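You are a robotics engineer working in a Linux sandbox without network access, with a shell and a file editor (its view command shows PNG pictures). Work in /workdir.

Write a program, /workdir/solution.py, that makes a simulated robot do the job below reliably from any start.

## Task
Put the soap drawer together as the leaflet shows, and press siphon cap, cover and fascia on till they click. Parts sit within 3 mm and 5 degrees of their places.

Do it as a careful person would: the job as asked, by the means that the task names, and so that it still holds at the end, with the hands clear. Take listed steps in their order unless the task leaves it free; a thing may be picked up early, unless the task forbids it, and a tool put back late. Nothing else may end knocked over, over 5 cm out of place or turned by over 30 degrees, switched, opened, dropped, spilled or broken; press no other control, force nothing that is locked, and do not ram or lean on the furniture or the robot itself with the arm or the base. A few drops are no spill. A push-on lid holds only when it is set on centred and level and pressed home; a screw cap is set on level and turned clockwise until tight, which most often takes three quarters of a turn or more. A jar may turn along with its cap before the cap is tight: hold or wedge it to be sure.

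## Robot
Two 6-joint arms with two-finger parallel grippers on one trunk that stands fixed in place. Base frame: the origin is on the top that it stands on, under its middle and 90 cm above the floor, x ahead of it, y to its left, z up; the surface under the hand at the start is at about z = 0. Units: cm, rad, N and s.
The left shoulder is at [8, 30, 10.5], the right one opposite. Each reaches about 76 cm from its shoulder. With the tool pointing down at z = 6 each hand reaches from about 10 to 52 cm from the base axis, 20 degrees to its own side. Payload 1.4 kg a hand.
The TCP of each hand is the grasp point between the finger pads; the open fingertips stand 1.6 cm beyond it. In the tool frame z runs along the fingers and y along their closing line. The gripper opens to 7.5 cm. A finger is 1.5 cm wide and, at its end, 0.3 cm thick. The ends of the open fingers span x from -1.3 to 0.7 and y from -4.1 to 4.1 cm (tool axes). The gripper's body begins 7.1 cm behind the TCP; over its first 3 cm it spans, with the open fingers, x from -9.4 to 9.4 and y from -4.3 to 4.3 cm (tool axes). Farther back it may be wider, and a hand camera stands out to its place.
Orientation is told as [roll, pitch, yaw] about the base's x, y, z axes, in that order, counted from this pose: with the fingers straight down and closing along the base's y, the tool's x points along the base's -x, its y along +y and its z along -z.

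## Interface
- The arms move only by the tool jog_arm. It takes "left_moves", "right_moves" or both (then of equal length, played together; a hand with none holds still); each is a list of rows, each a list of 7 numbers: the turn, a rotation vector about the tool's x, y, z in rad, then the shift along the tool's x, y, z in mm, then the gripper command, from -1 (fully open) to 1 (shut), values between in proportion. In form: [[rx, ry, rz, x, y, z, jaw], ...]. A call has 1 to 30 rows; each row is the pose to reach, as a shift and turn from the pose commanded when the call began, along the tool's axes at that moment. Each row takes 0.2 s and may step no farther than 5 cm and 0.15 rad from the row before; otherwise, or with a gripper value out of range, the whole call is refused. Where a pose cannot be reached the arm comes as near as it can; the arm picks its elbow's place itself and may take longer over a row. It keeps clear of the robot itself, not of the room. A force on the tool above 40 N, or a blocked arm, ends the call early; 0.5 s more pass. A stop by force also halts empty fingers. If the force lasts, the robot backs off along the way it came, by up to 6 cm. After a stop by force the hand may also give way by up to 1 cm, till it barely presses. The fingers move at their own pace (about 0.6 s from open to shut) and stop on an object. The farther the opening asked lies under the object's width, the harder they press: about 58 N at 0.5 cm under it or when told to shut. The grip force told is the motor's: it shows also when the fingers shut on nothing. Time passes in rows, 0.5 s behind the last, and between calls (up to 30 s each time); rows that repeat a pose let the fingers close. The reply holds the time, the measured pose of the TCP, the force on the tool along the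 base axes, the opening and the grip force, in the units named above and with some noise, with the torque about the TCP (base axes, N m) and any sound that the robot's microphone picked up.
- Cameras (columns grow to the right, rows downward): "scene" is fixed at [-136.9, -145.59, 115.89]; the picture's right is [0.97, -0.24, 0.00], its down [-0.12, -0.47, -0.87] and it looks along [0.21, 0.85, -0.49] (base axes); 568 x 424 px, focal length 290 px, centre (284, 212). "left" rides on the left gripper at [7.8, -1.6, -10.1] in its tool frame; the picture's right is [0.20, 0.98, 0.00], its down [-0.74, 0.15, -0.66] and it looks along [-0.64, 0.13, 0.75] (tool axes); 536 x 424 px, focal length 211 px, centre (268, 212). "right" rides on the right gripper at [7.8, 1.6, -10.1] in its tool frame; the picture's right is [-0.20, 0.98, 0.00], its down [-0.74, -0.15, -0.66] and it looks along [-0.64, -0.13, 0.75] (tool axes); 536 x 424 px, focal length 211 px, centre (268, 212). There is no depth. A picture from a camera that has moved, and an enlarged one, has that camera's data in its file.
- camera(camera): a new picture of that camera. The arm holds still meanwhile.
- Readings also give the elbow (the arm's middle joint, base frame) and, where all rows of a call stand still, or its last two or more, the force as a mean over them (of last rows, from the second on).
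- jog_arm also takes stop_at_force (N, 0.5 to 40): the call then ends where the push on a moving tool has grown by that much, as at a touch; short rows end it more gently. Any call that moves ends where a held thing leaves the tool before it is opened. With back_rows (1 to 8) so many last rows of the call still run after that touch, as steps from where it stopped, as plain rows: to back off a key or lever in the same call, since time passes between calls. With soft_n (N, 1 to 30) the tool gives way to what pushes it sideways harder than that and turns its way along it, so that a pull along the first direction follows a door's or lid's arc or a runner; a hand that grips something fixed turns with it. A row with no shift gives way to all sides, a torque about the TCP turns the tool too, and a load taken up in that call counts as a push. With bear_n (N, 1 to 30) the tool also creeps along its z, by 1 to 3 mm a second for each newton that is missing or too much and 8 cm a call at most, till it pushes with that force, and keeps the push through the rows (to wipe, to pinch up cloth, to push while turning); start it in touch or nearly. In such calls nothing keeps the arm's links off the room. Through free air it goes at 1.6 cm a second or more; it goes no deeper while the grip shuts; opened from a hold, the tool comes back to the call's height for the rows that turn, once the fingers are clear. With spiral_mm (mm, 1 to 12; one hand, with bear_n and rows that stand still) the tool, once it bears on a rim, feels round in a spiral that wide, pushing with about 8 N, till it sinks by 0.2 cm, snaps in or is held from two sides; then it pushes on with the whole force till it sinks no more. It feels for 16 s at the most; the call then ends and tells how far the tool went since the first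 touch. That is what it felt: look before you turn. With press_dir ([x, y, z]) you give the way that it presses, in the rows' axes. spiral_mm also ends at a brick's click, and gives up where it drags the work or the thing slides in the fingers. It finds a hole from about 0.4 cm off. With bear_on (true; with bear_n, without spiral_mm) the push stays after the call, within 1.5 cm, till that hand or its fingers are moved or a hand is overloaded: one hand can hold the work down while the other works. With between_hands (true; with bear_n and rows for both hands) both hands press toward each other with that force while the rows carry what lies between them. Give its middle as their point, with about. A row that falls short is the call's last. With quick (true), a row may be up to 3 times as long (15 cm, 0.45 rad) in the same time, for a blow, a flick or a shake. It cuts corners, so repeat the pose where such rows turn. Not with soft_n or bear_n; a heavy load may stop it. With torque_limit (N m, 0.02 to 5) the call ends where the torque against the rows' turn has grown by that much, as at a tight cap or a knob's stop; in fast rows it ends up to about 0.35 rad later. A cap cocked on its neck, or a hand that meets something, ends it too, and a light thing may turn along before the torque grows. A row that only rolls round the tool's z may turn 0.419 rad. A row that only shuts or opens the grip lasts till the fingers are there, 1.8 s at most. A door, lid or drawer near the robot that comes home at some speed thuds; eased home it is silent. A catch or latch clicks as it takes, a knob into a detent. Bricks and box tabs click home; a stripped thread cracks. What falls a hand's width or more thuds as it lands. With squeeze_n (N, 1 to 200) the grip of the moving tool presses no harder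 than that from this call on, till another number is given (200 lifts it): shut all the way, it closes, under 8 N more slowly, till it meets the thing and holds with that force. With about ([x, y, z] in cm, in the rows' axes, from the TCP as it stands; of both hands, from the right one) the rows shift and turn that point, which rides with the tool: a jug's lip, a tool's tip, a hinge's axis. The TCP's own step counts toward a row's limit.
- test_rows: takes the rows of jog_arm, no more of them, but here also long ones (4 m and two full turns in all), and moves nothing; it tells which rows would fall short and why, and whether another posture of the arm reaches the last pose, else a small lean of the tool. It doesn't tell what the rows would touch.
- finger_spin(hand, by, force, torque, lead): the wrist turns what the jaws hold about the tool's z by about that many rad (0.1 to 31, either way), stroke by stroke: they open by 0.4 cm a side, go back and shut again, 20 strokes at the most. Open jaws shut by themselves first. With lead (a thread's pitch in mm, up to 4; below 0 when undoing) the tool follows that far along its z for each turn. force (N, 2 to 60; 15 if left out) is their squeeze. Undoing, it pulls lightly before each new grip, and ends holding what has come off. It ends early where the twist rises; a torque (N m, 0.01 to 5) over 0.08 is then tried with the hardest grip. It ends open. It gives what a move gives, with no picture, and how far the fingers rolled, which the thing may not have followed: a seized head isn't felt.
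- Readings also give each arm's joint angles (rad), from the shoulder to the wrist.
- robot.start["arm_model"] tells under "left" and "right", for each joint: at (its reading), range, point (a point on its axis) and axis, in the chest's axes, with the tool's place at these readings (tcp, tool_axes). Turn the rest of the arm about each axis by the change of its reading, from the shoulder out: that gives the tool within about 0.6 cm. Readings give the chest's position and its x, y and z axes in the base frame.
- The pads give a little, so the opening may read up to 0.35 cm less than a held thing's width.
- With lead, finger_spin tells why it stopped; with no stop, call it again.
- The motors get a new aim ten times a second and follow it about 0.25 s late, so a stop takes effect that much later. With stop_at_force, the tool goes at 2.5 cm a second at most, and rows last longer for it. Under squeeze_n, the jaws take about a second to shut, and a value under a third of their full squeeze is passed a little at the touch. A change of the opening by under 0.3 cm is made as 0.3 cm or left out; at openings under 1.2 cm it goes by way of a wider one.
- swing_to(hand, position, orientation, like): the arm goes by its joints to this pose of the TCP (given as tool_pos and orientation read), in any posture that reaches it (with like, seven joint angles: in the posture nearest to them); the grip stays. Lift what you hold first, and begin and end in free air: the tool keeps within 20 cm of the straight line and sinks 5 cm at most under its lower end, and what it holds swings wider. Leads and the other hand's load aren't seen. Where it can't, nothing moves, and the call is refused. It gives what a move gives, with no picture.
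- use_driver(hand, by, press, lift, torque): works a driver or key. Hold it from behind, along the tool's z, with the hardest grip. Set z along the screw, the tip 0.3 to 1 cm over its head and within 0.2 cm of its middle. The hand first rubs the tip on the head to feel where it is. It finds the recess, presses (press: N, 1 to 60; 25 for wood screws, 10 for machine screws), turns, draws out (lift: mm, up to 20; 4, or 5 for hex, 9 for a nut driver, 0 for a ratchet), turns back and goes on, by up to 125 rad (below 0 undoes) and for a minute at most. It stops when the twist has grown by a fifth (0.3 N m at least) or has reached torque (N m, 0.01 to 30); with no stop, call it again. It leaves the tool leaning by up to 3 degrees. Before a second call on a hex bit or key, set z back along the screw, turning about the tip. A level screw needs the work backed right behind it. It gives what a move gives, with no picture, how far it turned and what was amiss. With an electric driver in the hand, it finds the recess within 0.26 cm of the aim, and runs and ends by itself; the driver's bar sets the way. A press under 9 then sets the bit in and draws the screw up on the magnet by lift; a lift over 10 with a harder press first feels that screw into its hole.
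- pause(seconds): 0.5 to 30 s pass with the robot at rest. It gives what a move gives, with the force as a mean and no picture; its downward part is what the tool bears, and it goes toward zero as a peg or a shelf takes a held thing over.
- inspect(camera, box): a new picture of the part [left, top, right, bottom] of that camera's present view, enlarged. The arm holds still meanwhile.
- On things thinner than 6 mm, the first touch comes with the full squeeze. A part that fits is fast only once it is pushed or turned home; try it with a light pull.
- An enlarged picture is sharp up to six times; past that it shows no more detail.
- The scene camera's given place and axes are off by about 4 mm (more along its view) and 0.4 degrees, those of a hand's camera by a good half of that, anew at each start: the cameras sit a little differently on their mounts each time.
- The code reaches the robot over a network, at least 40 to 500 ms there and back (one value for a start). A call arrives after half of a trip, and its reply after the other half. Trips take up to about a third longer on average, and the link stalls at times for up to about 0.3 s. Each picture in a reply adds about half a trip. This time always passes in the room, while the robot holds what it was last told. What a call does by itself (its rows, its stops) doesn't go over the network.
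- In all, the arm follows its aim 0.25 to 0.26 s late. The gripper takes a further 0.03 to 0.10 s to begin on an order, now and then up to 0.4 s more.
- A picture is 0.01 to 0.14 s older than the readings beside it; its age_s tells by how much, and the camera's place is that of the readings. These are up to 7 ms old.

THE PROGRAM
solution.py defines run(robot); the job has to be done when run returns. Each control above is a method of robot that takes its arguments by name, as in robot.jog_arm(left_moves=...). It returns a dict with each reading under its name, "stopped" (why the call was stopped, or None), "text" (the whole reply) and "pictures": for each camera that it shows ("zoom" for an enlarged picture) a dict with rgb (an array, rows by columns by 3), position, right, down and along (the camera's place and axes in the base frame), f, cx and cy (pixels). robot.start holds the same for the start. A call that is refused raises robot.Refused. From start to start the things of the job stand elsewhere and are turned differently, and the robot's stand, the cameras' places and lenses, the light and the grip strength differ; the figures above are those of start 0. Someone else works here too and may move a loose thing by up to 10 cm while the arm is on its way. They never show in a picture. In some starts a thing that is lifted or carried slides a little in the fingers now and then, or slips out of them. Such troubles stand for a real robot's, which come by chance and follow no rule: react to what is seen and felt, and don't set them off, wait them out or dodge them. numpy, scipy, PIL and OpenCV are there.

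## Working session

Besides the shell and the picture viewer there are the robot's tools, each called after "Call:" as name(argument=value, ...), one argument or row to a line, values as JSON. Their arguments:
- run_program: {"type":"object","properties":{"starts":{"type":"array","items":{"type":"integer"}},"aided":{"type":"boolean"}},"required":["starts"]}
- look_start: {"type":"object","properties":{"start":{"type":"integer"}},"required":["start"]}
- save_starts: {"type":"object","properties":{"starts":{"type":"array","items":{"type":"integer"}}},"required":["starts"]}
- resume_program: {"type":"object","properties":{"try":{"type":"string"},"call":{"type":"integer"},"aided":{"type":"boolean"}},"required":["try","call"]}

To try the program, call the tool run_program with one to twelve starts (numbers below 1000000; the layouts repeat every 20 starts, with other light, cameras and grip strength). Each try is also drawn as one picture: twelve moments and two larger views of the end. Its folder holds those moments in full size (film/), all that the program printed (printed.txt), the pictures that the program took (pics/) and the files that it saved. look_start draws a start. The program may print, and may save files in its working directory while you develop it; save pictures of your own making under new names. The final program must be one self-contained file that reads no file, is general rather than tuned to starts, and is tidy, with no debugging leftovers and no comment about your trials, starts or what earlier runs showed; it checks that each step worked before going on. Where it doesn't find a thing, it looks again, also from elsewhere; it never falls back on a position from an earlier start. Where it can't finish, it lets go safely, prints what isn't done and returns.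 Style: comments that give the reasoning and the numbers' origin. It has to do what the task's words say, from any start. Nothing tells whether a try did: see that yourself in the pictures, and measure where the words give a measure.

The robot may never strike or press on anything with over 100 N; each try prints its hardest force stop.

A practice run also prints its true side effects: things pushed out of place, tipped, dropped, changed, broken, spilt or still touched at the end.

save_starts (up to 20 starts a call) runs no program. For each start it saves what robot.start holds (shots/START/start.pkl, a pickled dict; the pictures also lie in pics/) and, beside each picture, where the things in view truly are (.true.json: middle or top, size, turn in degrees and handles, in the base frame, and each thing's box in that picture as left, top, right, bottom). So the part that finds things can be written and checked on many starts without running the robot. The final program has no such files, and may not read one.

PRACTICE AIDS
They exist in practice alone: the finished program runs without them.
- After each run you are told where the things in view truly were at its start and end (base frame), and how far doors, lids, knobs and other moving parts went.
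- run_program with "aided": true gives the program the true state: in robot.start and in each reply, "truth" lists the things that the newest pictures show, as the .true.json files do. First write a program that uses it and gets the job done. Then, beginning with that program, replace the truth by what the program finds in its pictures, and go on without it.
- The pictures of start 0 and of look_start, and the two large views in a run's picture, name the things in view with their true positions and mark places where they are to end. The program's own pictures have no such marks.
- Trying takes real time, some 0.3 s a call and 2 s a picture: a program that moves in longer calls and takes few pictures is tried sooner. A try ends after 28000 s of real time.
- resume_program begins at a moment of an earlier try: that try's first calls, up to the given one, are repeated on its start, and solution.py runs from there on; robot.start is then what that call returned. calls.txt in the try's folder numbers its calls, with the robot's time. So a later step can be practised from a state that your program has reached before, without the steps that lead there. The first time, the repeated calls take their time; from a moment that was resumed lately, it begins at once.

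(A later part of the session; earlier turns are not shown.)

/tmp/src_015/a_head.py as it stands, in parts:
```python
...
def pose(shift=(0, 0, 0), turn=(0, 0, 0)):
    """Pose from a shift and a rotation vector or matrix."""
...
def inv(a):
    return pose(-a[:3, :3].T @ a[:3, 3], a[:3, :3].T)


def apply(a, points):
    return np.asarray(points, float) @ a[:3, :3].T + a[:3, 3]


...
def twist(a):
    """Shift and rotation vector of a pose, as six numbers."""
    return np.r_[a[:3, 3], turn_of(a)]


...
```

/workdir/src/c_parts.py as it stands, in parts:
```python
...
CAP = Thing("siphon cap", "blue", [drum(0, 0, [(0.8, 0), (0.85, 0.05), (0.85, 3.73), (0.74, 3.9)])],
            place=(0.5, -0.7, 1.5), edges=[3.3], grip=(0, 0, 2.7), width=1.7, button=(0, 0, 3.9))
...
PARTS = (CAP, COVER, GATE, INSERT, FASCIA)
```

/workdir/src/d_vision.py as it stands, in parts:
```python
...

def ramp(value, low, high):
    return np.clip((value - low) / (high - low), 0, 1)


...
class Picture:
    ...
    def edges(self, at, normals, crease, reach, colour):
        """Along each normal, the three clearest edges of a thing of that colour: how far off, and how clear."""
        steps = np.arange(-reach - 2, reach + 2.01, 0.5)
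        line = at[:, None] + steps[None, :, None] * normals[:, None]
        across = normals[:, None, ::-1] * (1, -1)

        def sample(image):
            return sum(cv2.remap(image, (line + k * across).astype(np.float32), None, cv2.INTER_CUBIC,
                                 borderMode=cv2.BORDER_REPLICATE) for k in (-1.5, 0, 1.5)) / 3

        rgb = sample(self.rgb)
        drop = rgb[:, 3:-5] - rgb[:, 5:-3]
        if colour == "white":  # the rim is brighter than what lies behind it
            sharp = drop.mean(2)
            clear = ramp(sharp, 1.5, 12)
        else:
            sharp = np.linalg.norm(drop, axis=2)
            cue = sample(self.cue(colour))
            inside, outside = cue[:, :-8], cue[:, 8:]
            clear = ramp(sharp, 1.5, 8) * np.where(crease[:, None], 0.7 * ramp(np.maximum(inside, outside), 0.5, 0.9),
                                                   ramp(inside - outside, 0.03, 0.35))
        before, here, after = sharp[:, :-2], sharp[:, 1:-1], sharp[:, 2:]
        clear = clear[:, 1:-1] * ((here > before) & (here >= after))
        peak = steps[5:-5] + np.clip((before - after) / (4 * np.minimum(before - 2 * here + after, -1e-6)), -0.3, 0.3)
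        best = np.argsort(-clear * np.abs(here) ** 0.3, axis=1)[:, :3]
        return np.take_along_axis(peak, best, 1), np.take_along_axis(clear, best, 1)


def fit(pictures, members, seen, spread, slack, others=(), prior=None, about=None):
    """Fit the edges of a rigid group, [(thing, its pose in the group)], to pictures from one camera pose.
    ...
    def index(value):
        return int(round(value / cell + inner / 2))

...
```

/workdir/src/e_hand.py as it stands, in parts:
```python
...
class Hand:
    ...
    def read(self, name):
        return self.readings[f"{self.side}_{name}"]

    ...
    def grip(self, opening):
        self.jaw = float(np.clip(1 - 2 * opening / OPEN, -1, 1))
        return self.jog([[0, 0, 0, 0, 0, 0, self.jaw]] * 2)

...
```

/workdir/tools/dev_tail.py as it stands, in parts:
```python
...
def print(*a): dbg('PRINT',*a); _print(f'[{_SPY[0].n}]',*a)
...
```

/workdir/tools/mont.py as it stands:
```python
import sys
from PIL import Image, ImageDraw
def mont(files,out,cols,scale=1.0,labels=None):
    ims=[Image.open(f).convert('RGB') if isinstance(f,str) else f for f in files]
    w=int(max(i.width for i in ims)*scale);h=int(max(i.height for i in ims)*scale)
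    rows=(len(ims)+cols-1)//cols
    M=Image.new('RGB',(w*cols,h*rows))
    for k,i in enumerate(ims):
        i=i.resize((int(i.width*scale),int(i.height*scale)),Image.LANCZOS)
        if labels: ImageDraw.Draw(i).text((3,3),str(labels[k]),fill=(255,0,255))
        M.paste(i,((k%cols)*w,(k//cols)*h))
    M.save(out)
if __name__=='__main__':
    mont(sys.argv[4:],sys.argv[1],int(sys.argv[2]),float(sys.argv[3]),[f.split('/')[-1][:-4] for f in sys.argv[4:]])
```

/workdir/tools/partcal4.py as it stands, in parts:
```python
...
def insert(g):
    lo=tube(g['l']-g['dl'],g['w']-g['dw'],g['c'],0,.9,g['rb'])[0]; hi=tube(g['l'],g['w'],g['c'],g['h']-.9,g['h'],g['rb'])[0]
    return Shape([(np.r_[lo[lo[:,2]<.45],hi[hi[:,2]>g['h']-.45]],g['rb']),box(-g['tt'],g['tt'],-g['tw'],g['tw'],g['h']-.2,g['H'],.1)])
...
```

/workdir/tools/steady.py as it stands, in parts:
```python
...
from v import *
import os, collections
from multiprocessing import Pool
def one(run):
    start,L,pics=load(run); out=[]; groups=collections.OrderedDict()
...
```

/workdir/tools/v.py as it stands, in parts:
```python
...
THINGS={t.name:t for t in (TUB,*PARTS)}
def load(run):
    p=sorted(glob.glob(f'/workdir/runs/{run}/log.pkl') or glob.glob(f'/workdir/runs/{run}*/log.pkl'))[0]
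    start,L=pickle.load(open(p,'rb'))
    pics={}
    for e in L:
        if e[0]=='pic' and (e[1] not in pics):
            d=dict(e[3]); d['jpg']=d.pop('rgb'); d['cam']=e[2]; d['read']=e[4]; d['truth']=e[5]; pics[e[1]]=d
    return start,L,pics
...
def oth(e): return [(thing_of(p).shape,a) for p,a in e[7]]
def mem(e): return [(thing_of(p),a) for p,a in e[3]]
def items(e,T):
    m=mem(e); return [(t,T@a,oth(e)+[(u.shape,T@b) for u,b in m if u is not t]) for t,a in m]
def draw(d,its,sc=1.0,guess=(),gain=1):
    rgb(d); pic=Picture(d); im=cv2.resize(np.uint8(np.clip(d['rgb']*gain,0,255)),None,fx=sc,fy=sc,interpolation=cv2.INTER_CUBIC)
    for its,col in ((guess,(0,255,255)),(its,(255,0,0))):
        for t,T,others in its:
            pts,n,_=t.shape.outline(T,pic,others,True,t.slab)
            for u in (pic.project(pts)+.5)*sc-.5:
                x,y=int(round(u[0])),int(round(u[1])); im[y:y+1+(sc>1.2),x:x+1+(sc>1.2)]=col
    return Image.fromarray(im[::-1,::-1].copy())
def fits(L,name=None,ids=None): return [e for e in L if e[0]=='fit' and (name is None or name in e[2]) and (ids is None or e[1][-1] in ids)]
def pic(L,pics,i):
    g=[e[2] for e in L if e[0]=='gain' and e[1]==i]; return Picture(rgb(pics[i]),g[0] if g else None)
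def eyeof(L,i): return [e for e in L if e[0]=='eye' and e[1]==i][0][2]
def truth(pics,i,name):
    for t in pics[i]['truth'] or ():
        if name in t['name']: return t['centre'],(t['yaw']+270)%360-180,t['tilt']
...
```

View /workdir/view/a.png

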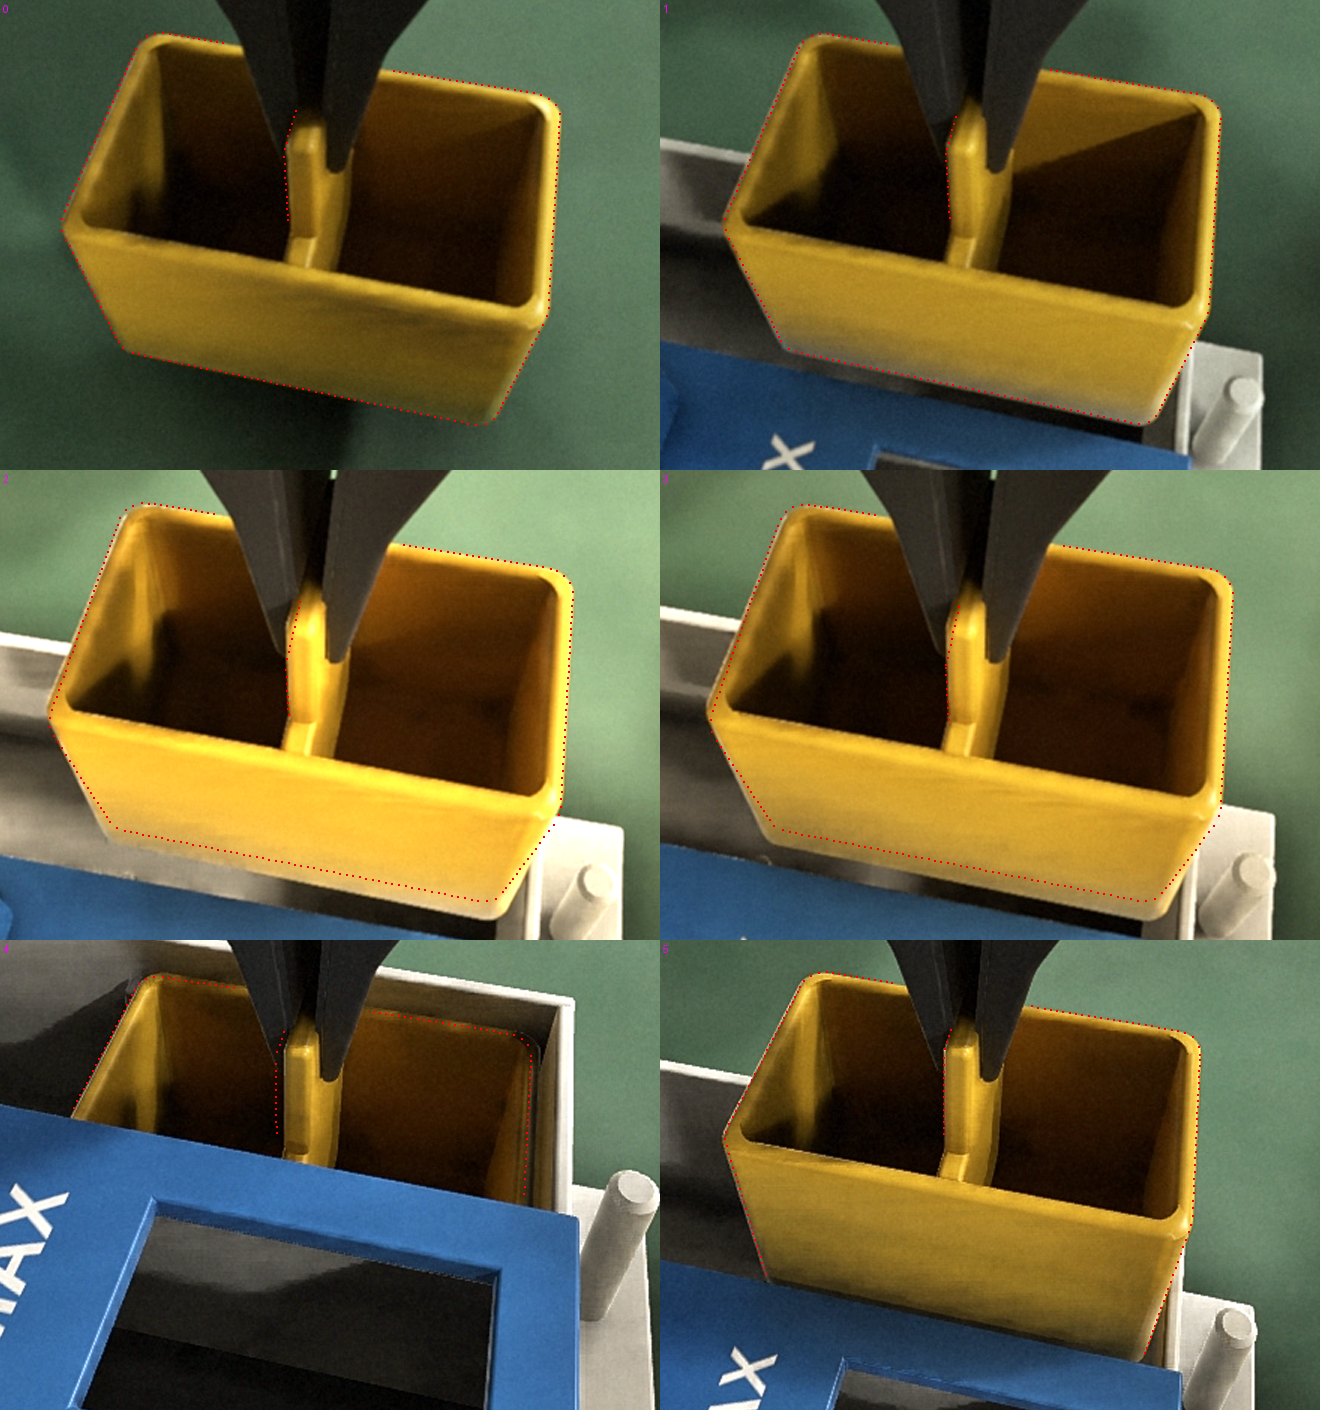

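```bash
cd /workdir && cp /tmp/d_vision_016.py src/d_vision.py && python3 - <<'E'
s=open('/workdir/src/d_vision.py').read()
old=s[s.index('            sharp = np.linalg.norm(drop, axis=2)'):s.index('        before, here, after = sharp')]
new='''            sharp = np.linalg.norm(drop, axis=2)
            cue = sample(self.cue(colour))
            inside, outside = cue[:, :-8], cue[:, 8:]
            likely = np.where(crease[:, None], 0.7 * ramp(np.maximum(inside, outside), 0.5, 0.9), ramp(inside - outside, 0.03, 0.35))
            # A face that is seen at a glancing angle mirrors other things: its colour fades out softly before its edge.
            beside = np.pad(sharp, ((0, 0), (5, 5)), "edge")
            clear = ramp(sharp - PK * np.minimum(beside[:, :-10], beside[:, 10:]), LO, 8) * np.maximum(likely, FL * ramp(sharp, 5, 20))
'''
s=s.replace(old,new).replace("def ramp(","import os\nPK,LO,FL=map(float,os.environ.get('P','0 1.5 0').split())\ndef ramp(",1)
open('/workdir/src/d_vision.py','w').write(s)
E
for p in "1 1.0 0" "0 1.5 0.45" "1 1.0 0.45"; do echo "== $p"; P="$p" python3 tools/steady.py 016 | grep -v worst; done
```

```text
== 1 1.0 0
siphon cap 120 share pct 2/10/25/50 [0.078 0.137 0.433 0.762] xy scatter mm 50/90/98 [0.078 0.288 0.422]
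softener cover 113 share pct 2/10/25/50 [0.425 0.74  0.805 0.868] xy scatter mm 50/90/98 [0.039 0.147 1.244]
liquid gate 121 share pct 2/10/25/50 [0.359 0.497 0.616 0.719] xy scatter mm 50/90/98 [0.088 0.448 1.135]
bleach insert 156 share pct 2/10/25/50 [0.385 0.402 0.428 0.731] xy scatter mm 50/90/98 [0.078 1.222 1.929]
drawer fascia 143 share pct 2/10/25/50 [0.303 0.589 0.641 0.719] xy scatter mm 50/90/98 [0.122 0.52  1.8  ]
== 0 1.5 0.45
siphon cap 120 share pct 2/10/25/50 [0.858 0.901 0.934 0.976] xy scatter mm 50/90/98 [0.105 0.237 0.429]
softener cover 113 share pct 2/10/25/50 [0.529 0.866 0.889 0.897] xy scatter mm 50/90/98 [0.041 0.146 0.449]
liquid gate 121 share pct 2/10/25/50 [0.562 0.685 0.767 0.806] xy scatter mm 50/90/98 [0.088 0.548 1.149]
bleach insert 156 share pct 2/10/25/50 [0.481 0.74  0.843 0.919] xy scatter mm 50/90/98 [0.084 0.742 1.749]
drawer fascia 143 share pct 2/10/25/50 [0.536 0.639 0.729 0.844] xy scatter mm 50/90/98 [0.102 0.59  1.729]
== 1 1.0 0.45
siphon cap 120 share pct 2/10/25/50 [0.857 0.891 0.926 0.976] xy scatter mm 50/90/98 [0.103 0.223 0.413]
softener cover 113 share pct 2/10/25/50 [0.518 0.865 0.889 0.895] xy scatter mm 50/90/98 [0.041 0.145 0.419]
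liquid gate 121 share pct 2/10/25/50 [0.486 0.658 0.735 0.794] xy scatter mm 50/90/98 [0.101 0.385 1.068]
bleach insert 156 share pct 2/10/25/50 [0.424 0.554 0.842 0.921] xy scatter mm 50/90/98 [0.081 0.747 1.746]
drawer fascia 143 share pct 2/10/25/50 [0.232 0.618 0.705 0.798] xy scatter mm 50/90/98 [0.152 0.658 1.805]
```

```bash
cd /workdir && cat > tools/refit.py <<'E'
"""re-run logged non-held part fits; label by truth"""
import sys; sys.path.insert(0,'/workdir/tools')
from v import *
import os
from multiprocessing import Pool
def one(run):
    start,L,pics=load(run); out=[]; k=0
    for e in fits(L):
        if e[2] in THINGS and e[2]!='tub' and e[11] is None and e[6] in(0.5,0.7,2.0,1.0):
            k+=1
            if e[6]==1.0 and k%5: continue
            i=e[1][0]; tr=truth(pics,i,e[2])
            r=fit([pic(L,pics,i)],mem(e),e[4],e[5],e[6],oth(e))
            th=THINGS[e[2]]
            d=99 if tr is None else np.linalg.norm((apply(eyeof(L,i)@r[0],th.shape.middle)-tr[0]))
            out.append((e[2],run,i,e[6],e[9][1],r[1],r[2],d,np.linalg.norm(apply(r[0],th.grip)-apply(e[9][0],th.grip))))
    return out
if __name__=='__main__':
    runs=[r for r in sorted(os.listdir('/workdir/runs')) if r.startswith(sys.argv[1])]
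    with Pool(2) as P: R=sum(P.map(one,runs),[])
    for name in THINGS:
        a=np.array([r[3:] for r in R if r[0]==name],float)
        if not len(a): continue
        ok=a[:,4]<2.0
        print(name,'right',ok.sum(),'old',np.percentile(a[ok,1],[5,25,50]),'new',np.percentile(a[ok,2],[5,25,50]),'shift',np.percentile(a[ok,5],[50,90,99]))
        if (~ok).any(): print('   wrong',(~ok).sum(),'old',np.percentile(a[~ok,1],[50,90,100]),'new',np.percentile(a[~ok,2],[50,90,100]),[(r[1][4:],r[2],r[3],round(float(r[5]),2),r[6],round(float(r[7]),1)) for r in R if r[0]==name and r[7]>=2 and r[5]>0.4 and r[3]!=1.0][:6])
E
P="0 1.5 0.45" python3 tools/refit.py 016
```

```text
siphon cap right 65 old [0.788 0.959 0.965] new [0.801 0.943 0.977] shift [0.002 0.014 0.037]
softener cover right 116 old [0.577 0.737 0.869] new [0.702 0.866 0.89 ] shift [0.001 0.005 0.011]
   wrong 17 old [0.297 0.716 0.894] new [0.297 0.769 0.898] [('start0', 121, 2.0, 0.9, 365, 2.1), ('start0', 123, 0.7, 0.72, 351, 2.2), ('start0', 123, 2.0, 0.72, 349, 2.2), ('start0', 125, 0.7, 0.73, 323, 2.2), ('start0', 125, 2.0, 0.73, 324, 2.2), ('start0', 127, 0.7, 0.83, 379, 2.2)]
liquid gate right 92 old [0.414 0.489 0.565] new [0.66  0.784 0.814] shift [0.008 0.079 0.218]
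bleach insert right 107 old [0.8   0.887 0.924] new [0.776 0.891 0.939] shift [0.001 0.01  0.523]
   wrong 3 old [0.945 0.957 0.96 ] new [0.935 0.958 0.964] [('start0', 250, 0.7, 0.85, 201, 2.1), ('start0', 252, 0.7, 0.96, 196, 2.2), ('start0', 254, 0.7, 0.94, 190, 2.1)]
drawer fascia right 90 old [0.443 0.668 0.835] new [0.374 0.761 0.857] shift [0.004 0.055 0.224]
   wrong 84 old [0.233 0.534 0.832] new [0.29  0.612 0.833] [('start0', 297, 0.7, 0.83, 219, 2.1), ('start0', 299, 0.7, 0.82, 224, 2.2), ('start0', 301, 0.7, 0.82, 213, 2.2), ('start0', 303, 0.7, 0.78, 216, 2.2), ('start0', 303, 2.0, 0.77, 214, 2.2), ('start7', 441, 0.5, 0.49, 58, 46.4)]
```

```bash
cd /workdir && cp /tmp/d_vision_016.py src/d_vision.py && python3 - <<'E'
s=open('/workdir/src/d_vision.py').read()
old=s[s.index('            clear = ramp(sharp, 1.5, 8) * np.where'):s.index('        before, here, after = sharp')]
new='''            likely = np.where(crease[:, None], 0.7 * ramp(np.maximum(inside, outside), 0.5, 0.9), ramp(inside - outside, 0.03, 0.35))
            # A face loses its colour in deep shade or where it mirrors other things, so any strong edge counts somewhat.
            clear = np.maximum(likely * ramp(sharp, 1.5, 8), 0.45 * ramp(sharp, 5, 20))
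'''
s=s.replace(old,new)
open('/workdir/src/d_vision.py','w').write(s)
E
cat > tools/feeltest.py <<'E'
import sys,os,time; sys.path.insert(0,'/workdir/tools')
from v import *
from collections import defaultdict
from multiprocessing import Pool
def one(run):
    start,L,pics=load(run); out=[]; k=0; first={}
    for e in L:
        if e[0]=='fit' and e[11] is not None and e[6]==0.3:
            part=THINGS[e[2]]; i=e[1][0]; k+=1
            p=pic(L,pics,i); guess=e[4]
            s=fit([p],mem(e),guess,e[5],0.3,oth(e),about=part.grip)
            if s[1]>0.7 or (k%3 and s[1]>0.5): out.append((run,i,part.name,s[1],s[2],None)); continue
            along, depth = np.array((1, 0, 0) if part is CAP else (0, 1, 0)), part.shape.high[2] - part.grip[2]
            slid = [0.3, 0.06, 0.3, 0.015, 0.03, 0.001] if part is CAP else [0.08, 0.4, 0.4, 0.03, 0.015, 0.015]
            starts = [guess @ pose(depth * (side * along - (0, 0, down))) for side in (0, -0.3, 0.3, -0.6, 0.6) for down in (0, 0.3, 0.6, 0.9)]
            b=max((fit([p],mem(e),g,slid,0.6,oth(e),about=part.grip) for g in starts),key=merit)
            tr=truth(pics,i,part.name); est=apply(eyeof(L,i)@guess,part.shape.middle)
            out.append((run,i,part.name,s[1],s[2],(b[1],b[2],twist(inv(pose(part.grip))@inv(guess)@b[0]@pose(part.grip)),None if tr is None else tr[0][2]-est[2])))
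    return out
if __name__=='__main__':
    runs=[r for r in sorted(os.listdir('/workdir/runs')) if r>=sys.argv[1] and os.path.exists(f'/workdir/runs/{r}/log.pkl')]
    t=time.time(); res=sum(Pool(2).map(one,runs),[]); print(time.time()-t)
    for p in PARTS:
        s=np.array([r[3:5] for r in res if r[2]==p.name],float); print(p.name,len(s),'share pct',np.percentile(s[:,0],[1,5,25,50,75]),'n',np.percentile(s[:,1],[1,5,50]))
    seen=defaultdict(int)
    for r in res:
        if r[5] and r[5][0]*r[5][1]>1.3*r[3]*r[4]:
            seen[r[0],r[2]]+=1
            if seen[r[0],r[2]]<=2: print(r[0],r[1],r[2][-6:],f'{r[3]:.2f} {r[4]} -> {r[5][0]:.2f} {r[5][1]}',r[5][2].round(2),None if r[5][3] is None else round(r[5][3],1))
    print(dict(seen))
E
python3 tools/feeltest.py 015
```

```text
67.51033449172974
siphon cap 208 share pct [0.85  0.886 0.944 0.976 0.977] n [88.07 92.   99.  ]
softener cover 215 share pct [0.521 0.751 0.89  0.896 0.905] n [310.84 324.7  336.  ]
liquid gate 226 share pct [0.376 0.562 0.77  0.817 0.872] n [ 69.25  75.25 132.  ]
bleach insert 363 share pct [0.423 0.528 0.777 0.916 0.967] n [ 60.   78.5 166. ]
drawer fascia 416 share pct [0.001 0.015 0.72  0.825 0.858] n [ 50.15  54.   117.  ]
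015_start13 205 d gate 0.55 89 -> 0.71 91 [-0.15  0.01  0.01 -0.   -0.   -0.  ] -0.0
015_start13 288 fascia 0.33 110 -> 0.93 121 [-0.02  0.08  0.25  0.02 -0.01  0.  ] 0.6
015_start13 290 fascia 0.39 111 -> 0.94 124 [-0.02  0.08  0.22  0.03 -0.01  0.  ] 0.6
015_start14 214 d gate 0.42 67 -> 0.91 95 [ 0.05  0.23  0.43  0.01 -0.01 -0.  ] 0.1
015_start16 204 d gate 0.55 91 -> 0.76 100 [ 0.08 -0.35  0.11 -0.03  0.    0.  ] -0.2
015_start16 295 fascia 0.37 107 -> 0.88 118 [ 0.06  0.12 -0.24  0.04  0.02  0.  ] 0.0
015_start3 211 d gate 0.42 71 -> 0.79 90 [-0.05  0.13  0.28  0.01 -0.   -0.  ] 0.0
015_start3 214 d gate 0.36 76 -> 0.82 93 [-0.04  0.1   0.27  0.01  0.   -0.  ] -0.0
015_start5 316 fascia 0.01 38 -> 0.86 122 [ 0.02  0.71 -2.01  0.   -0.    0.  ] -2.0
015_start5 321 fascia 0.02 59 -> 0.76 119 [-0.04  0.77 -1.7  -0.    0.   -0.01] -2.1
015_start6 216 d gate 0.43 70 -> 0.79 81 [-0.05  0.1   0.17  0.01  0.    0.  ] -0.0
015_start8 208 d gate 0.22 72 -> 0.70 84 [-0.04 -0.    0.09  0.01 -0.    0.  ] -0.0
015_start9 233 d gate 0.23 73 -> 0.71 80 [-0.04  0.08  0.15  0.01 -0.   -0.  ] -0.1
015_start9 324 fascia 0.00 53 -> 0.92 96 [ 0.08  1.14 -1.29 -0.01 -0.02  0.01] -1.4
015_start9 326 fascia 0.00 53 -> 0.92 96 [ 0.09  1.14 -1.29 -0.01 -0.02  0.01] -1.4
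016_start0 135  cover 0.45 337 -> 0.92 391 [ 0.31 -0.04 -0.06 -0.02 -0.    0.01] -0.0
016_start0 144  cover 0.54 346 -> 0.91 388 [ 0.32 -0.02 -0.04 -0.02 -0.    0.01] -0.0
016_start10 219 d gate 0.45 74 -> 0.91 91 [-0.03  0.02  0.24  0.01 -0.01 -0.  ] -0.1
016_start10 340 fascia 0.65 122 -> 0.94 126 [ 0.11 -0.1  -0.72 -0.01 -0.03 -0.01] -0.6
016_start12 210 d gate 0.69 87 -> 0.89 98 [-0.05  0.05  0.21  0.01 -0.   -0.  ] -0.2
016_start12 275 insert 0.68 149 -> 0.94 199 [ 0.02 -0.19  0.08  0.12  0.01 -0.  ] -0.1
016_start12 287 insert 0.43 122 -> 0.77 176 [ 0.02 -0.18  0.09  0.12  0.01 -0.01] -0.1
016_start2 322 fascia 0.56 119 -> 0.89 126 [-0.02  0.01  0.    0.02 -0.    0.  ] -0.1
016_start3 201 d gate 0.69 88 -> 0.88 100 [-0.06  0.07  0.19  0.01  0.   -0.  ] -0.2
016_start3 318 fascia 0.25 58 -> 0.79 104 [ 0.03  1.39 -1.7   0.03 -0.03 -0.02] -1.7
016_start3 343 fascia 0.04 89 -> 0.90 126 [ 0.05 -1.32 -0.22 -0.03  0.    0.01] -0.2
016_start4 345 fascia 0.54 129 -> 0.78 134 [ 0.    0.08 -0.41  0.05  0.01 -0.  ] -0.4
016_start4 354 fascia 0.56 103 -> 0.85 142 [-0.02  0.11 -0.34  0.05  0.   -0.  ] -0.3
016_start9 209 d gate 0.56 75 -> 0.76 76 [ 0.01  0.08  0.02 -0.   -0.    0.  ] 0.0
016_start9 316 insert 0.68 153 -> 0.96 201 [ 0.02 -0.13  0.09  0.1   0.01 -0.01] -0.0
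{('015_start13', 'liquid gate'): 1, ('015_start13', 'drawer fascia'): 5, ('015_start14', 'liquid gate'): 1, ('015_start16', 'liquid gate'): 1, ('015_start16', 'drawer fascia'): 1, ('015_start3', 'liquid gate'): 2, ('015_start5', 'drawer fascia'): 25, ('015_start6', 'liquid gate'): 1, ('015_start8', 'liquid gate'): 1, ('015_start9', 'liquid gate'): 1, ('015_start9', 'drawer fascia'): 19, ('016_start0', 'softener cover'): 3, ('016_start10', 'liquid gate'): 1, ('016_start10', 'drawer fascia'): 1, ('016_start12', 'liquid gate'): 1, ('016_start12', 'bleach insert'): 24, ('016_start2', 'drawer fascia'): 1, ('016_start3', 'liquid gate'): 1, ('016_start3', 'drawer fascia'): 3, ('016_start4', 'drawer fascia'): 2, ('016_start9', 'liquid gate'): 1, ('016_start9', 'bleach insert'): 1}
```

```bash
cd /workdir && for r in 016_start10 016_start9; do grep -E "OFF drawer|LOWERED drawer|SLID drawer" runs/$r/dbg.txt | sed -E 's/ +/ /g; s/drawer fascia//' | cut -c1-170 | awk '/LOWERED/||/SLID/{print p2; print p; print $0; p="";p2=""; next}{p2=p;p=$0}'; echo; done; grep CAL runs/016_start0/dbg.txt;  grep -H "fit fingertips" runs/016_*/dbg.txt | cut -c1-130
```

```text
[338] OFF  mm [ 0.74 0.04 60.43] deg [-0.13 -0.65 -0.15] F [0.8, -0.6, -0.3] true [24.4, 16.0, 12.0] y0 t1 [34.3, 16.0, 4.1] y0 t0
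[341] OFF  mm [-2.23 -0.06 55.71] deg [-0.77 0.46 -0.47] F [0.4, -0.8, 0.5] true [24.3, 16.0, 11.0] y0 t2 [34.3, 16.0, 4.1] y0 t0
[343] SLID  [ 0.11 -0.11 -0.73 -0.01 -0.03 -0.01] true [24.3, 16.0, 11.0] y-1 t2 est [23.93 16. 10.91]
[378] OFF  mm [ 1.5 1.12 34.38] deg [-0.25 0.04 -0.13] F [0.4, -1.0, 2.0] true [24.3, 16.2, 9.5] y0 t2 [34.3, 16.0, 4.1] y0 t0
[381] OFF  mm [ 1.3 0.9 33.93] deg [-0.39 -0.04 -0.21] F [-0.7, 0.5, 2.0] true [24.3, 16.2, 9.5] y0 t2 [34.3, 16.0, 4.1] y0 t0
[381] LOWERED  3.39
[431] OFF  mm [-1.7 0.87 34.24] deg [-0.05 -0.48 0.03] F [1.5, 0.0, 0.9] true [24.1, 16.2, 9.6] y0 t2 [34.3, 16.0, 4.1] y0 t0
[434] OFF  mm [-1.69 0.6 34.19] deg [-0.19 -0.63 0.16] F [2.0, -1.9, 2.9] true [24.0, 16.1, 9.6] y0 t2 [34.3, 16.0, 4.1] y0 t0
[434] LOWERED  3.42
[472] OFF  mm [-0.84 -1.34 33.99] deg [-0.34 -0.8 0.45] F [1.3, -2.3, 2.3] true [24.1, 16.0, 9.5] y1 t1 [34.3, 16.0, 4.1] y0 t0
[475] OFF  mm [ 0.67 -1.98 32.99] deg [-0.39 -0.99 0.42] F [1.2, -1.6, 2.5] true [24.2, 15.9, 9.4] y1 t1 [34.3, 16.0, 4.1] y0 t0
[475] LOWERED  3.3
[507] OFF  mm [ 1.43 -0.68 0.79] deg [ 0.06 -0.03 -0.24] F [0.1, -1.4, 3.7] true [24.4, 16.0, 6.2] y0 t2 [34.3, 16.0, 4.1] y0 t0
[510] OFF  mm [ 1.41 -1.04 0.82] deg [-0.32 -0.34 -0.17] F [0.1, -0.4, 1.0] true [24.4, 16.0, 6.2] y0 t2 [34.4, 16.0, 4.1] y0 t0
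[510] LOWERED  0.08

[481] OFF  mm [ 2.97 -1.23 52.48] deg [ 0.31 -4.59 -3.17] F [-0.7, 0.0, 1.2] true [25.9, 22.3, 11.4] y-3 t4 [35.9, 22.3, 4.1] y0 t0
[484] OFF  mm [ 1.38 -0.71 51.87] deg [ 0.5 -4.71 -3.08] F [-1.7, -0.2, 1.0] true [25.7, 22.3, 11.3] y-3 t4 [35.9, 22.3, 4.1] y0 t0
[484] LOWERED  5.19
[518] OFF  mm [ 0.53 -0.48 52.03] deg [ 0.13 -3.18 -2.86] F [-0.1, -1.2, 4.2] true [25.7, 22.4, 11.3] y-3 t4 [35.9, 22.3, 4.1] y0 t0
[521] OFF  mm [-1.33 0.18 50.61] deg [-0.18 -3.07 -2.43] F [2.8, 1.4, 1.6] true [25.5, 22.4, 11.2] y-2 t4 [35.9, 22.3, 4.1] y0 t0
[521] LOWERED  5.06
[528] OFF  mm [-1.48 -0.67 65.51] deg [ 0.35 -0.1 -0.24] F [0.9, -1.9, 0.1] true [25.7, 22.3, 12.7] y0 t1 [35.9, 22.3, 4.1] y0 t0
[538] OFF  mm [ 7.99 -78. 78. ] deg [-1.08 -4.76 -2.87] F [-0.3, 0.1, -2.0] true [26.5, 14.6, 14.1] y-2 t4 [35.9, 22.3, 4.1] y0 t0
[538] LOWERED  7.8
[573] OFF  mm [-0.66 -1.57 5.93] deg [-1.54 1.93 0.11] F [-0.4, -0.2, 1.5] true [25.9, 22.4, 6.6] y0 t1 [35.9, 22.3, 4.1] y0 t0
[576] OFF  mm [-0.73 -1.58 5.88] deg [-1.59 1.84 0.23] F [0.1, 0.2, 1.4] true [25.9, 22.3, 6.6] y0 t1 [35.9, 22.3, 4.1] y0 t0
[576] LOWERED  0.59

[15] CAL left [-0.    0.07 -0.21 -4.57 -0.34  1.87] [36.38 10.94  0.9   0.    0.    0.01]
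[28] CAL right [-0.    1.14 -1.15  0.79  1.64  1.43] [34.39 11.1   0.9   0.    0.    0.01]
runs/016_start0/dbg.txt:[3]     fit fingertips [3] f=673 slack 0.6 share 0.36 n 93 moved mm [ 1.14  1.84 -2.69] deg [ 0. -0. -0.]
runs/016_start0/dbg.txt:[5]     fit fingertips [5] f=673 slack 0.6 share 0.28 n 96 moved mm [ 1.2   1.82 -2.47] deg [ 0. -0. -0.]
runs/016_start0/dbg.txt:[16]     fit fingertips [16] f=677 slack 0.6 share 0.43 n 105 moved mm [ 0.58  0.91 -1.71] deg [-0. -0.  0
runs/016_start1/dbg.txt:[3]     fit fingertips [3] f=673 slack 0.6 share 0.24 n 118 moved mm [0.64 0.34 1.38] deg [-0. -0.  0.]
runs/016_start1/dbg.txt:[6]     fit fingertips [6] f=673 slack 0.6 share 0.39 n 134 moved mm [0.39 0.22 1.01] deg [-0. -0.  0.]
runs/016_start1/dbg.txt:[17]     fit fingertips [17] f=677 slack 0.6 share 0.43 n 102 moved mm [-0.78 -1.46 -0.44] deg [-0. -0.  0
runs/016_start10/dbg.txt:[3]     fit fingertips [3] f=668 slack 0.6 share 0.51 n 136 moved mm [-2.81 -0.85  2.88] deg [-0. -0.  0.
runs/016_start10/dbg.txt:[16]     fit fingertips [16] f=677 slack 0.6 share 0.41 n 97 moved mm [-0.93 -0.49 -0.94] deg [ 0. -0. -0
runs/016_start11/dbg.txt:[3]     fit fingertips [3] f=673 slack 0.6 share 0.45 n 99 moved mm [-1.56  2.1  -4.6 ] deg [ 0. -0. -0.]
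runs/016_start11/dbg.txt:[25]     fit fingertips [25] f=677 slack 0.6 share 0.50 n 106 moved mm [-3.77  1.49 -3.19] deg [ 0. -0. -
runs/016_start12/dbg.txt:[3]     fit fingertips [3] f=673 slack 0.6 share 0.42 n 133 moved mm [-1.73 -1.36  3.57] deg [ 0. -0. -0.
runs/016_start12/dbg.txt:[16]     fit fingertips [16] f=677 slack 0.6 share 0.48 n 111 moved mm [-2.53 -1.01 -3.51] deg [ 0. -0. -
runs/016_start15/dbg.txt:[3]     fit fingertips [3] f=669 slack 0.6 share 0.41 n 109 moved mm [ 0.24  0.87 -2.22] deg [-0.  0.  0.
runs/016_start15/dbg.txt:[20]     fit fingertips [20] f=678 slack 0.6 share 0.57 n 138 moved mm [-2.89 -0.56 -2.54] deg [ 0. -0. -
runs/016_start2/dbg.txt:[3]     fit fingertips [3] f=673 slack 0.6 share 0.49 n 136 moved mm [-1.81  2.39  1.79] deg [ 0. -0. -0.]
runs/016_start2/dbg.txt:[16]     fit fingertips [16] f=678 slack 0.6 share 0.49 n 103 moved mm [ 0.43  3.18 -4.95] deg [ 0. -0. -0
runs/016_start3/dbg.txt:[3]     fit fingertips [3] f=673 slack 0.6 share 0.15 n 73 moved mm [-2.76 -0.01  0.  ] deg [ 0. -0. -0.]
runs/016_start3/dbg.txt:[6]     fit fingertips [6] f=673 slack 0.6 share 0.43 n 125 moved mm [-2.43  0.02  0.11] deg [ 0. -0. -0.]
runs/016_start3/dbg.txt:[17]     fit fingertips [17] f=682 slack 0.6 share 0.42 n 94 moved mm [-2.59  0.44 -3.14] deg [ 0. -0. -0.
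runs/016_start4/dbg.txt:[3]     fit fingertips [3] f=668 slack 0.6 share 0.31 n 110 moved mm [-2.84  1.01 -0.68] deg [ 0. -0. -0.]
runs/016_start4/dbg.txt:[6]     fit fingertips [6] f=668 slack 0.6 share 0.56 n 126 moved mm [-2.74  1.05 -0.76] deg [ 0. -0. -0.]
runs/016_start4/dbg.txt:[17]     fit fingertips [17] f=678 slack 0.6 share 0.58 n 140 moved mm [-0.71  1.69 -6.19] deg [-0. -0.  0
runs/016_start5/dbg.txt:[3]     fit fingertips [3] f=668 slack 0.6 share 0.46 n 127 moved mm [-3.39 -3.69 -1.35] deg [-0. -0.  0.]
runs/016_start5/dbg.txt:[16]     fit fingertips [16] f=677 slack 0.6 share 0.46 n 107 moved mm [-2.53 -1.58 -1.62] deg [ 0. -0. -0
runs/016_start7/dbg.txt:[3]     fit fingertips [3] f=673 slack 0.6 share 0.37 n 125 moved mm [ 1.28  0.   -3.26] deg [ 0. -0. -0.]
runs/016_start7/dbg.txt:[6]     fit fingertips [6] f=673 slack 0.6 share 0.52 n 136 moved mm [ 1.37  0.06 -3.15] deg [ 0. -0. -0.]
runs/016_start7/dbg.txt:[21]     fit fingertips [21] f=682 slack 0.6 share 0.53 n 122 moved mm [-0.33  1.89 -2.86] deg [ 0. -0. -0
runs/016_start9/dbg.txt:[3]     fit fingertips [3] f=673 slack 0.6 share 0.37 n 126 moved mm [-0.63  0.12 -4.29] deg [ 0. -0. -0.]
runs/016_start9/dbg.txt:[6]     fit fingertips [6] f=673 slack 0.6 share 0.53 n 123 moved mm [-0.53  0.17 -4.49] deg [ 0. -0. -0.]
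runs/016_start9/dbg.txt:[21]     fit fingertips [21] f=677 slack 0.6 share 0.40 n 96 moved mm [ 1.11 -1.02 -2.35] deg [ 0. -0. -0.
runs/016_start9/dbg.txt:[24]     fit fingertips [24] f=677 slack 0.6 share 0.58 n 143 moved mm [ 1.22 -1.03 -2.92] deg [ 0. -0. -0
```

```bash
cd /workdir && grep -E "OFF drawer|LOWERED drawer|SLID drawer|PLAN drawer|GRIP drawer|  ! " runs/016_start9/dbg.txt | awk -F'[][]' '$2>=438 && $2<=545' | sed -E 's/ +/ /g; s/drawer fascia//' | cut -c1-150; cat > /tmp/t1.py <<'E'
import sys; sys.path.insert(0,'/workdir/tools')
from v import *
start,L,pics=load('016_start9')
print(np.array(start['arm_model']['left']['range']))
for e in L:
    if e[0]=='call' and 450<=e[1]<=485:
        r=e[4]; k=e[3]; side='left'
        print(e[1],len(k.get(side+'_moves',[])),np.array(k['left_moves'][-1]),r[side+'_tool_pos'],r[side+'_orientation'],r['left_joint angles'])
E
python3 /tmp/t1.py
```

```text
[438] PLAN  left [-0. -0.05 6.6 2.22 -2.22 -0. ] None from [33.87 48.69 0.9 0. 0. 0.02]
[451] GRIP  2.13 held vs plan [-0.21 0.11 0.05 0.01 0.03 -0. ] [34.2, 48.6, 6.4] y1 t0
[454] OFF  mm [-0.58 2.33 66.92] deg [-0.91 -0.73 0.18] F [0.5, 0.3, -1.3] true [25.8, 22.7, 12.8] y0 t1 [35.9, 22.3, 4.1] y0 t0
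[457] OFF  mm [-1.35 0.23 65.16] deg [-0.35 0.07 0.07] F [0.3, 0.4, -1.0] true [25.7, 22.5, 12.6] y0 t1 [35.9, 22.3, 4.1] y0 t0
[460] OFF  mm [ 1.59 -0. 62.63] deg [-0.29 -0.62 0. ] F [-0.5, 1.3, 0.6] true [25.9, 22.4, 12.4] y0 t1 [35.9, 22.3, 4.1] y0 t0
[463] OFF  mm [-0.02 -0.05 53.86] deg [0.02 0.08 0.04] F [0.4, 0.5, -0.6] true [25.8, 22.4, 11.5] y0 t2 [35.9, 22.3, 4.1] y0 t0
[475] OFF  mm [ 9.15 -76.52 78.04] deg [-0.21 -2.29 -2.78] F [0.2, 1.0, -1.1] true [26.7, 14.7, 14.1] y-2 t3 [35.9, 22.3, 4.1] y0 t0
[478] OFF  mm [ 3.01 -1.91 62.13] deg [ 0.81 -3.31 -3.3 ] F [0.7, -1.3, 0.1] true [26.0, 22.2, 12.4] y-3 t3 [35.9, 22.3, 4.1] y0 t0
[479] ! jog_arm {'stop_at_force': 8} stopped in row 8 (left hand): the force on the tool changed by as much as was asked; the commanded pose now lies 
[481] OFF  mm [ 2.97 -1.23 52.48] deg [ 0.31 -4.59 -3.17] F [-0.7, 0.0, 1.2] true [25.9, 22.3, 11.4] y-3 t4 [35.9, 22.3, 4.1] y0 t0
[482] ! jog_arm {'stop_at_force': 8} stopped in row 5 (left hand): the force on the tool changed by as much as was asked; the commanded pose now lies 
[484] OFF  mm [ 1.38 -0.71 51.87] deg [ 0.5 -4.71 -3.08] F [-1.7, -0.2, 1.0] true [25.7, 22.3, 11.3] y-3 t4 [35.9, 22.3, 4.1] y0 t0
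[484] LOWERED  5.19
[488] OFF  mm [-1.29 0.25 68.02] deg [-0.34 0.46 -0.26] F [-3.0, -0.9, -4.0] true [25.8, 22.5, 12.9] y0 t1 [35.9, 22.3, 4.1] y0 t0
[491] OFF  mm [ 0.83 0.88 66.44] deg [0.1 0.47 0.38] F [0.7, -0.5, -0.7] true [25.9, 22.5, 12.8] y1 t1 [35.9, 22.3, 4.1] y0 t0
[494] OFF  mm [-1.23 -0.73 59.43] deg [-0.3 -0.13 0.22] F [-0.1, -0.4, -0.7] true [25.7, 22.4, 12.0] y0 t1 [35.9, 22.3, 4.1] y0 t0
[497] OFF  mm [ 1.63 -1.07 56.73] deg [-0.35 -0.83 0.21] F [-0.2, 0.1, 0.2] true [25.9, 22.3, 11.8] y0 t1 [35.9, 22.3, 4.1] y0 t0
[500] OFF  mm [ 0.06 -0.38 53.49] deg [-0.36 -0.11 0.17] F [0.0, -0.9, 0.3] true [25.8, 22.4, 11.5] y0 t1 [35.9, 22.3, 4.1] y0 t0
[512] OFF  mm [ 10.35 -77.51 79.23] deg [-0.7 -2.58 -2.76] F [-0.1, -0.1, -2.1] true [26.8, 14.6, 14.2] y-2 t3 [35.9, 22.3, 4.1] y0 t0
[515] OFF  mm [ 0.89 -0.32 62.21] deg [ 0.87 -3.11 -3.05] F [0.5, 0.1, -0.3] true [25.8, 22.3, 12.3] y-3 t3 [35.9, 22.3, 4.1] y0 t0
[518] OFF  mm [ 0.53 -0.48 52.03] deg [ 0.13 -3.18 -2.86] F [-0.1, -1.2, 4.2] true [25.7, 22.4, 11.3] y-3 t4 [35.9, 22.3, 4.1] y0 t0
[519] ! jog_arm {'stop_at_force': 8} stopped in row 4 (left hand): the force on the tool changed by as much as was asked; the commanded pose now lies 
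[521] OFF  mm [-1.33 0.18 50.61] deg [-0.18 -3.07 -2.43] F [2.8, 1.4, 1.6] true [25.5, 22.4, 11.2] y-2 t4 [35.9, 22.3, 4.1] y0 t0
[521] LOWERED  5.06
[525] OFF  mm [-0.93 -1.21 66.57] deg [ 0.3 -0.07 -0.76] F [-0.8, 0.3, -2.6] true [25.8, 22.2, 12.8] y-1 t2 [35.9, 22.3, 4.1] y0 t0
[528] OFF  mm [-1.48 -0.67 65.51] deg [ 0.35 -0.1 -0.24] F [0.9, -1.9, 0.1] true [25.7, 22.3, 12.7] y0 t1 [35.9, 22.3, 4.1] y0 t0
[538] OFF  mm [ 7.99 -78. 78. ] deg [-1.08 -4.76 -2.87] F [-0.3, 0.1, -2.0] true [26.5, 14.6, 14.1] y-2 t4 [35.9, 22.3, 4.1] y0 t0
[538] LOWERED  7.8
[542] OFF  mm [ 3.98 -5.18 66.28] deg [ 0.55 -1.26 -0.25] F [-0.2, -0.6, -1.5] true [26.2, 21.8, 12.8] y0 t1 [35.9, 22.3, 4.1] y0 t0
[545] OFF  mm [ 2.05 0.74 65.88] deg [-0.66 0.6 0.33] F [-1.9, -1.2, -2.6] true [26.1, 22.5, 12.7] y0 t1 [35.9, 22.3, 4.1] y0 t0
[[-2.583  3.019]
 [-1.536  2.059]
 [ 0.     0.   ]
 [ 0.035  3.054]
 [-1.536  1.536]
 [ 0.035  3.107]
 [-2.059  2.059]]
450 5 [ -0.      0.      0.      0.259  -0.019 -24.      1.   ] [34.34, 48.32, 9.22] [0.009, 0.019, 1.592] [-0.681, 0.37, 0.0, 1.518, 1.271, 1.562, 0.911]
452 30 [  0.025   0.001   0.011 257.365  90.7   -57.216   1.   ] [25.85, 22.58, 15.51] [-0.012, 0.017, 1.58] [0.138, -0.279, 0.0, 1.95, 1.457, 1.555, 1.719]
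455 2 [-0.013 -0.016  0.003  3.348 -1.338  2.004  1.   ] [25.86, 22.3, 15.27] [0.002, 0.002, 1.578] [0.164, -0.264, 0.0, 1.944, 1.463, 1.569, 1.742]
458 3 [ 0.001 -0.006  0.001  0.646 -1.238  5.183  1.   ] [26.06, 22.22, 14.99] [-0.003, 0.003, 1.578] [0.166, -0.262, 0.0, 1.953, 1.447, 1.569, 1.744]
461 4 [0.    0.    0.    0.007 1.681 7.596 1.   ] [25.91, 22.22, 14.14] [0.0, -0.005, 1.578] [0.173, -0.265, 0.0, 1.988, 1.419, 1.576, 1.751]
464 2 [ 0.     0.    -0.    -0.036 -0.009  1.862  1.   ] [25.94, 22.21, 13.97] [0.002, -0.005, 1.576] [0.175, -0.265, 0.0, 1.995, 1.414, 1.576, 1.751]
465 2 [ 0.     0.    -0.    -0.121  0.163  2.66   1.   ] [25.8, 22.21, 13.64] [0.004, -0.005, 1.576] [0.175, -0.269, 0.0, 2.011, 1.403, 1.576, 1.751]
466 2 [ 0.     0.    -0.    -0.105 -1.361  1.853  1.   ] [25.9, 22.21, 13.51] [0.0, -0.005, 1.576] [0.175, -0.269, 0.0, 2.016, 1.395, 1.576, 1.751]
472 8 [  0.037   0.015  -0.     -0.165  -0.038 -33.992   1.   ] [26.0, 22.28, 16.57] [-0.035, 0.001, 1.576] [0.168, -0.283, 0.0, 1.906, 1.484, 1.574, 1.744]
473 13 [-0.001 -0.004  0.046 78.932 -9.48   1.004  1.   ] [26.74, 14.51, 16.76] [-0.032, 0.0, 1.532] [0.497, -0.148, 0.0, 1.792, 1.468, 1.585, 2.03]
476 28 [  0.001   0.004  -0.    -75.648  13.469  17.746   1.   ] [26.01, 22.03, 15.01] [-0.036, -0.003, 1.531] [0.183, -0.283, 0.0, 1.967, 1.422, 1.58, 1.714]
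479 8 [ 0.     0.    -0.    -1.556  3.913 17.816  1.   ] [25.85, 22.14, 14.03] [-0.06, 0.004, 1.53] [0.176, -0.316, 0.0, 2.032, 1.367, 1.576, 1.707]
482 8 [ 0.     0.     0.    -1.037  4.237 17.72   1.   ] [25.68, 22.15, 13.94] [-0.063, 0.007, 1.531] [0.175, -0.326, 0.0, 2.044, 1.361, 1.573, 1.705]
485 5 [  0.      0.      0.      0.125  -1.102 -17.076   1.   ] [25.8, 22.15, 15.39] [-0.051, 0.006, 1.532] [0.173, -0.304, 0.0, 1.967, 1.426, 1.573, 1.705]
```

```bash
cd /workdir && awk -F'[][]' '$2>=460 && $2<=472' runs/016_start9/dbg.txt | grep "fit tub" | cut -c1-140; cat > /tmp/t2.py <<'E'
import sys; sys.path.insert(0,'/workdir/tools')
from v import *
start,L,pics=load('016_start9')
e=fits(L,'tub',[468])[0]
r=fit([pic(L,pics,i) for i in e[1]],mem(e),e[4],e[5],e[6],oth(e)); print(r[1:])
mont([draw(pics[i],items(e,r[0]),1.2,gain=1.2) for i in e[1]],'/workdir/view/a.png',2,1.0,e[1])
E
python3 /tmp/t2.py
```

```text
[460]     fit tub [459, 460] f=211 slack 0.7 share 0.59 n 545 moved mm [ 0.07 -0.24 -1.38] deg [-0.28  0.35  0.02]
[460]     fit tub [459, 460] f=211 slack 2.0 share 0.59 n 548 moved mm [ 0.06 -0.24 -1.36] deg [-0.27  0.35  0.02]
[463]     fit tub [462, 463] f=211 slack 0.7 share 0.40 n 502 moved mm [-0.15  0.63 -0.95] deg [-0.3   0.18  0.02]
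[463]     fit tub [462, 463] f=211 slack 2.0 share 0.41 n 504 moved mm [-0.17  0.62 -0.93] deg [-0.31  0.18  0.02]
[468]     fit tub [467, 468] f=211 slack 0.7 share 0.35 n 482 moved mm [ 0.53 -0.09 -1.05] deg [-0.31  0.17 -0.07]
[468]     fit tub [467, 468] f=211 slack 2.0 share 0.36 n 482 moved mm [ 0.49 -0.09 -1.03] deg [-0.31  0.18 -0.07]
[469]     fit tub [469] f=211 slack 1.0 share 0.55 n 271 moved mm [ 1.82  1.4  -1.09] deg [-0.29  0.37  0.51]
[469]     fit tub [469] f=211 slack 1.0 share 0.55 n 272 moved mm [ 0.65  1.45 -1.08] deg [-0.28  0.37 -2.5 ]
[469]     fit tub [469] f=211 slack 1.0 share 0.54 n 270 moved mm [ 2.68  1.54 -1.1 ] deg [-0.3   0.37  3.5 ]
[469]     fit tub [469] f=211 slack 1.0 share 0.47 n 269 moved mm [ 2.19  4.73 -1.08] deg [-0.28  0.38 -5.5 ]
[470]     fit tub [470] f=346 slack 0.5 share 0.45 n 400 moved mm [-0.03 -0.02 -0.17] deg [ 0.02 -0.04 -0.03]
[471]     fit tub [471] f=346 slack 0.5 share 0.40 n 402 moved mm [ 0.   -0.03 -0.19] deg [ 0.03 -0.08 -0.03]
(np.float64(0.4051713596413344), 503)
```

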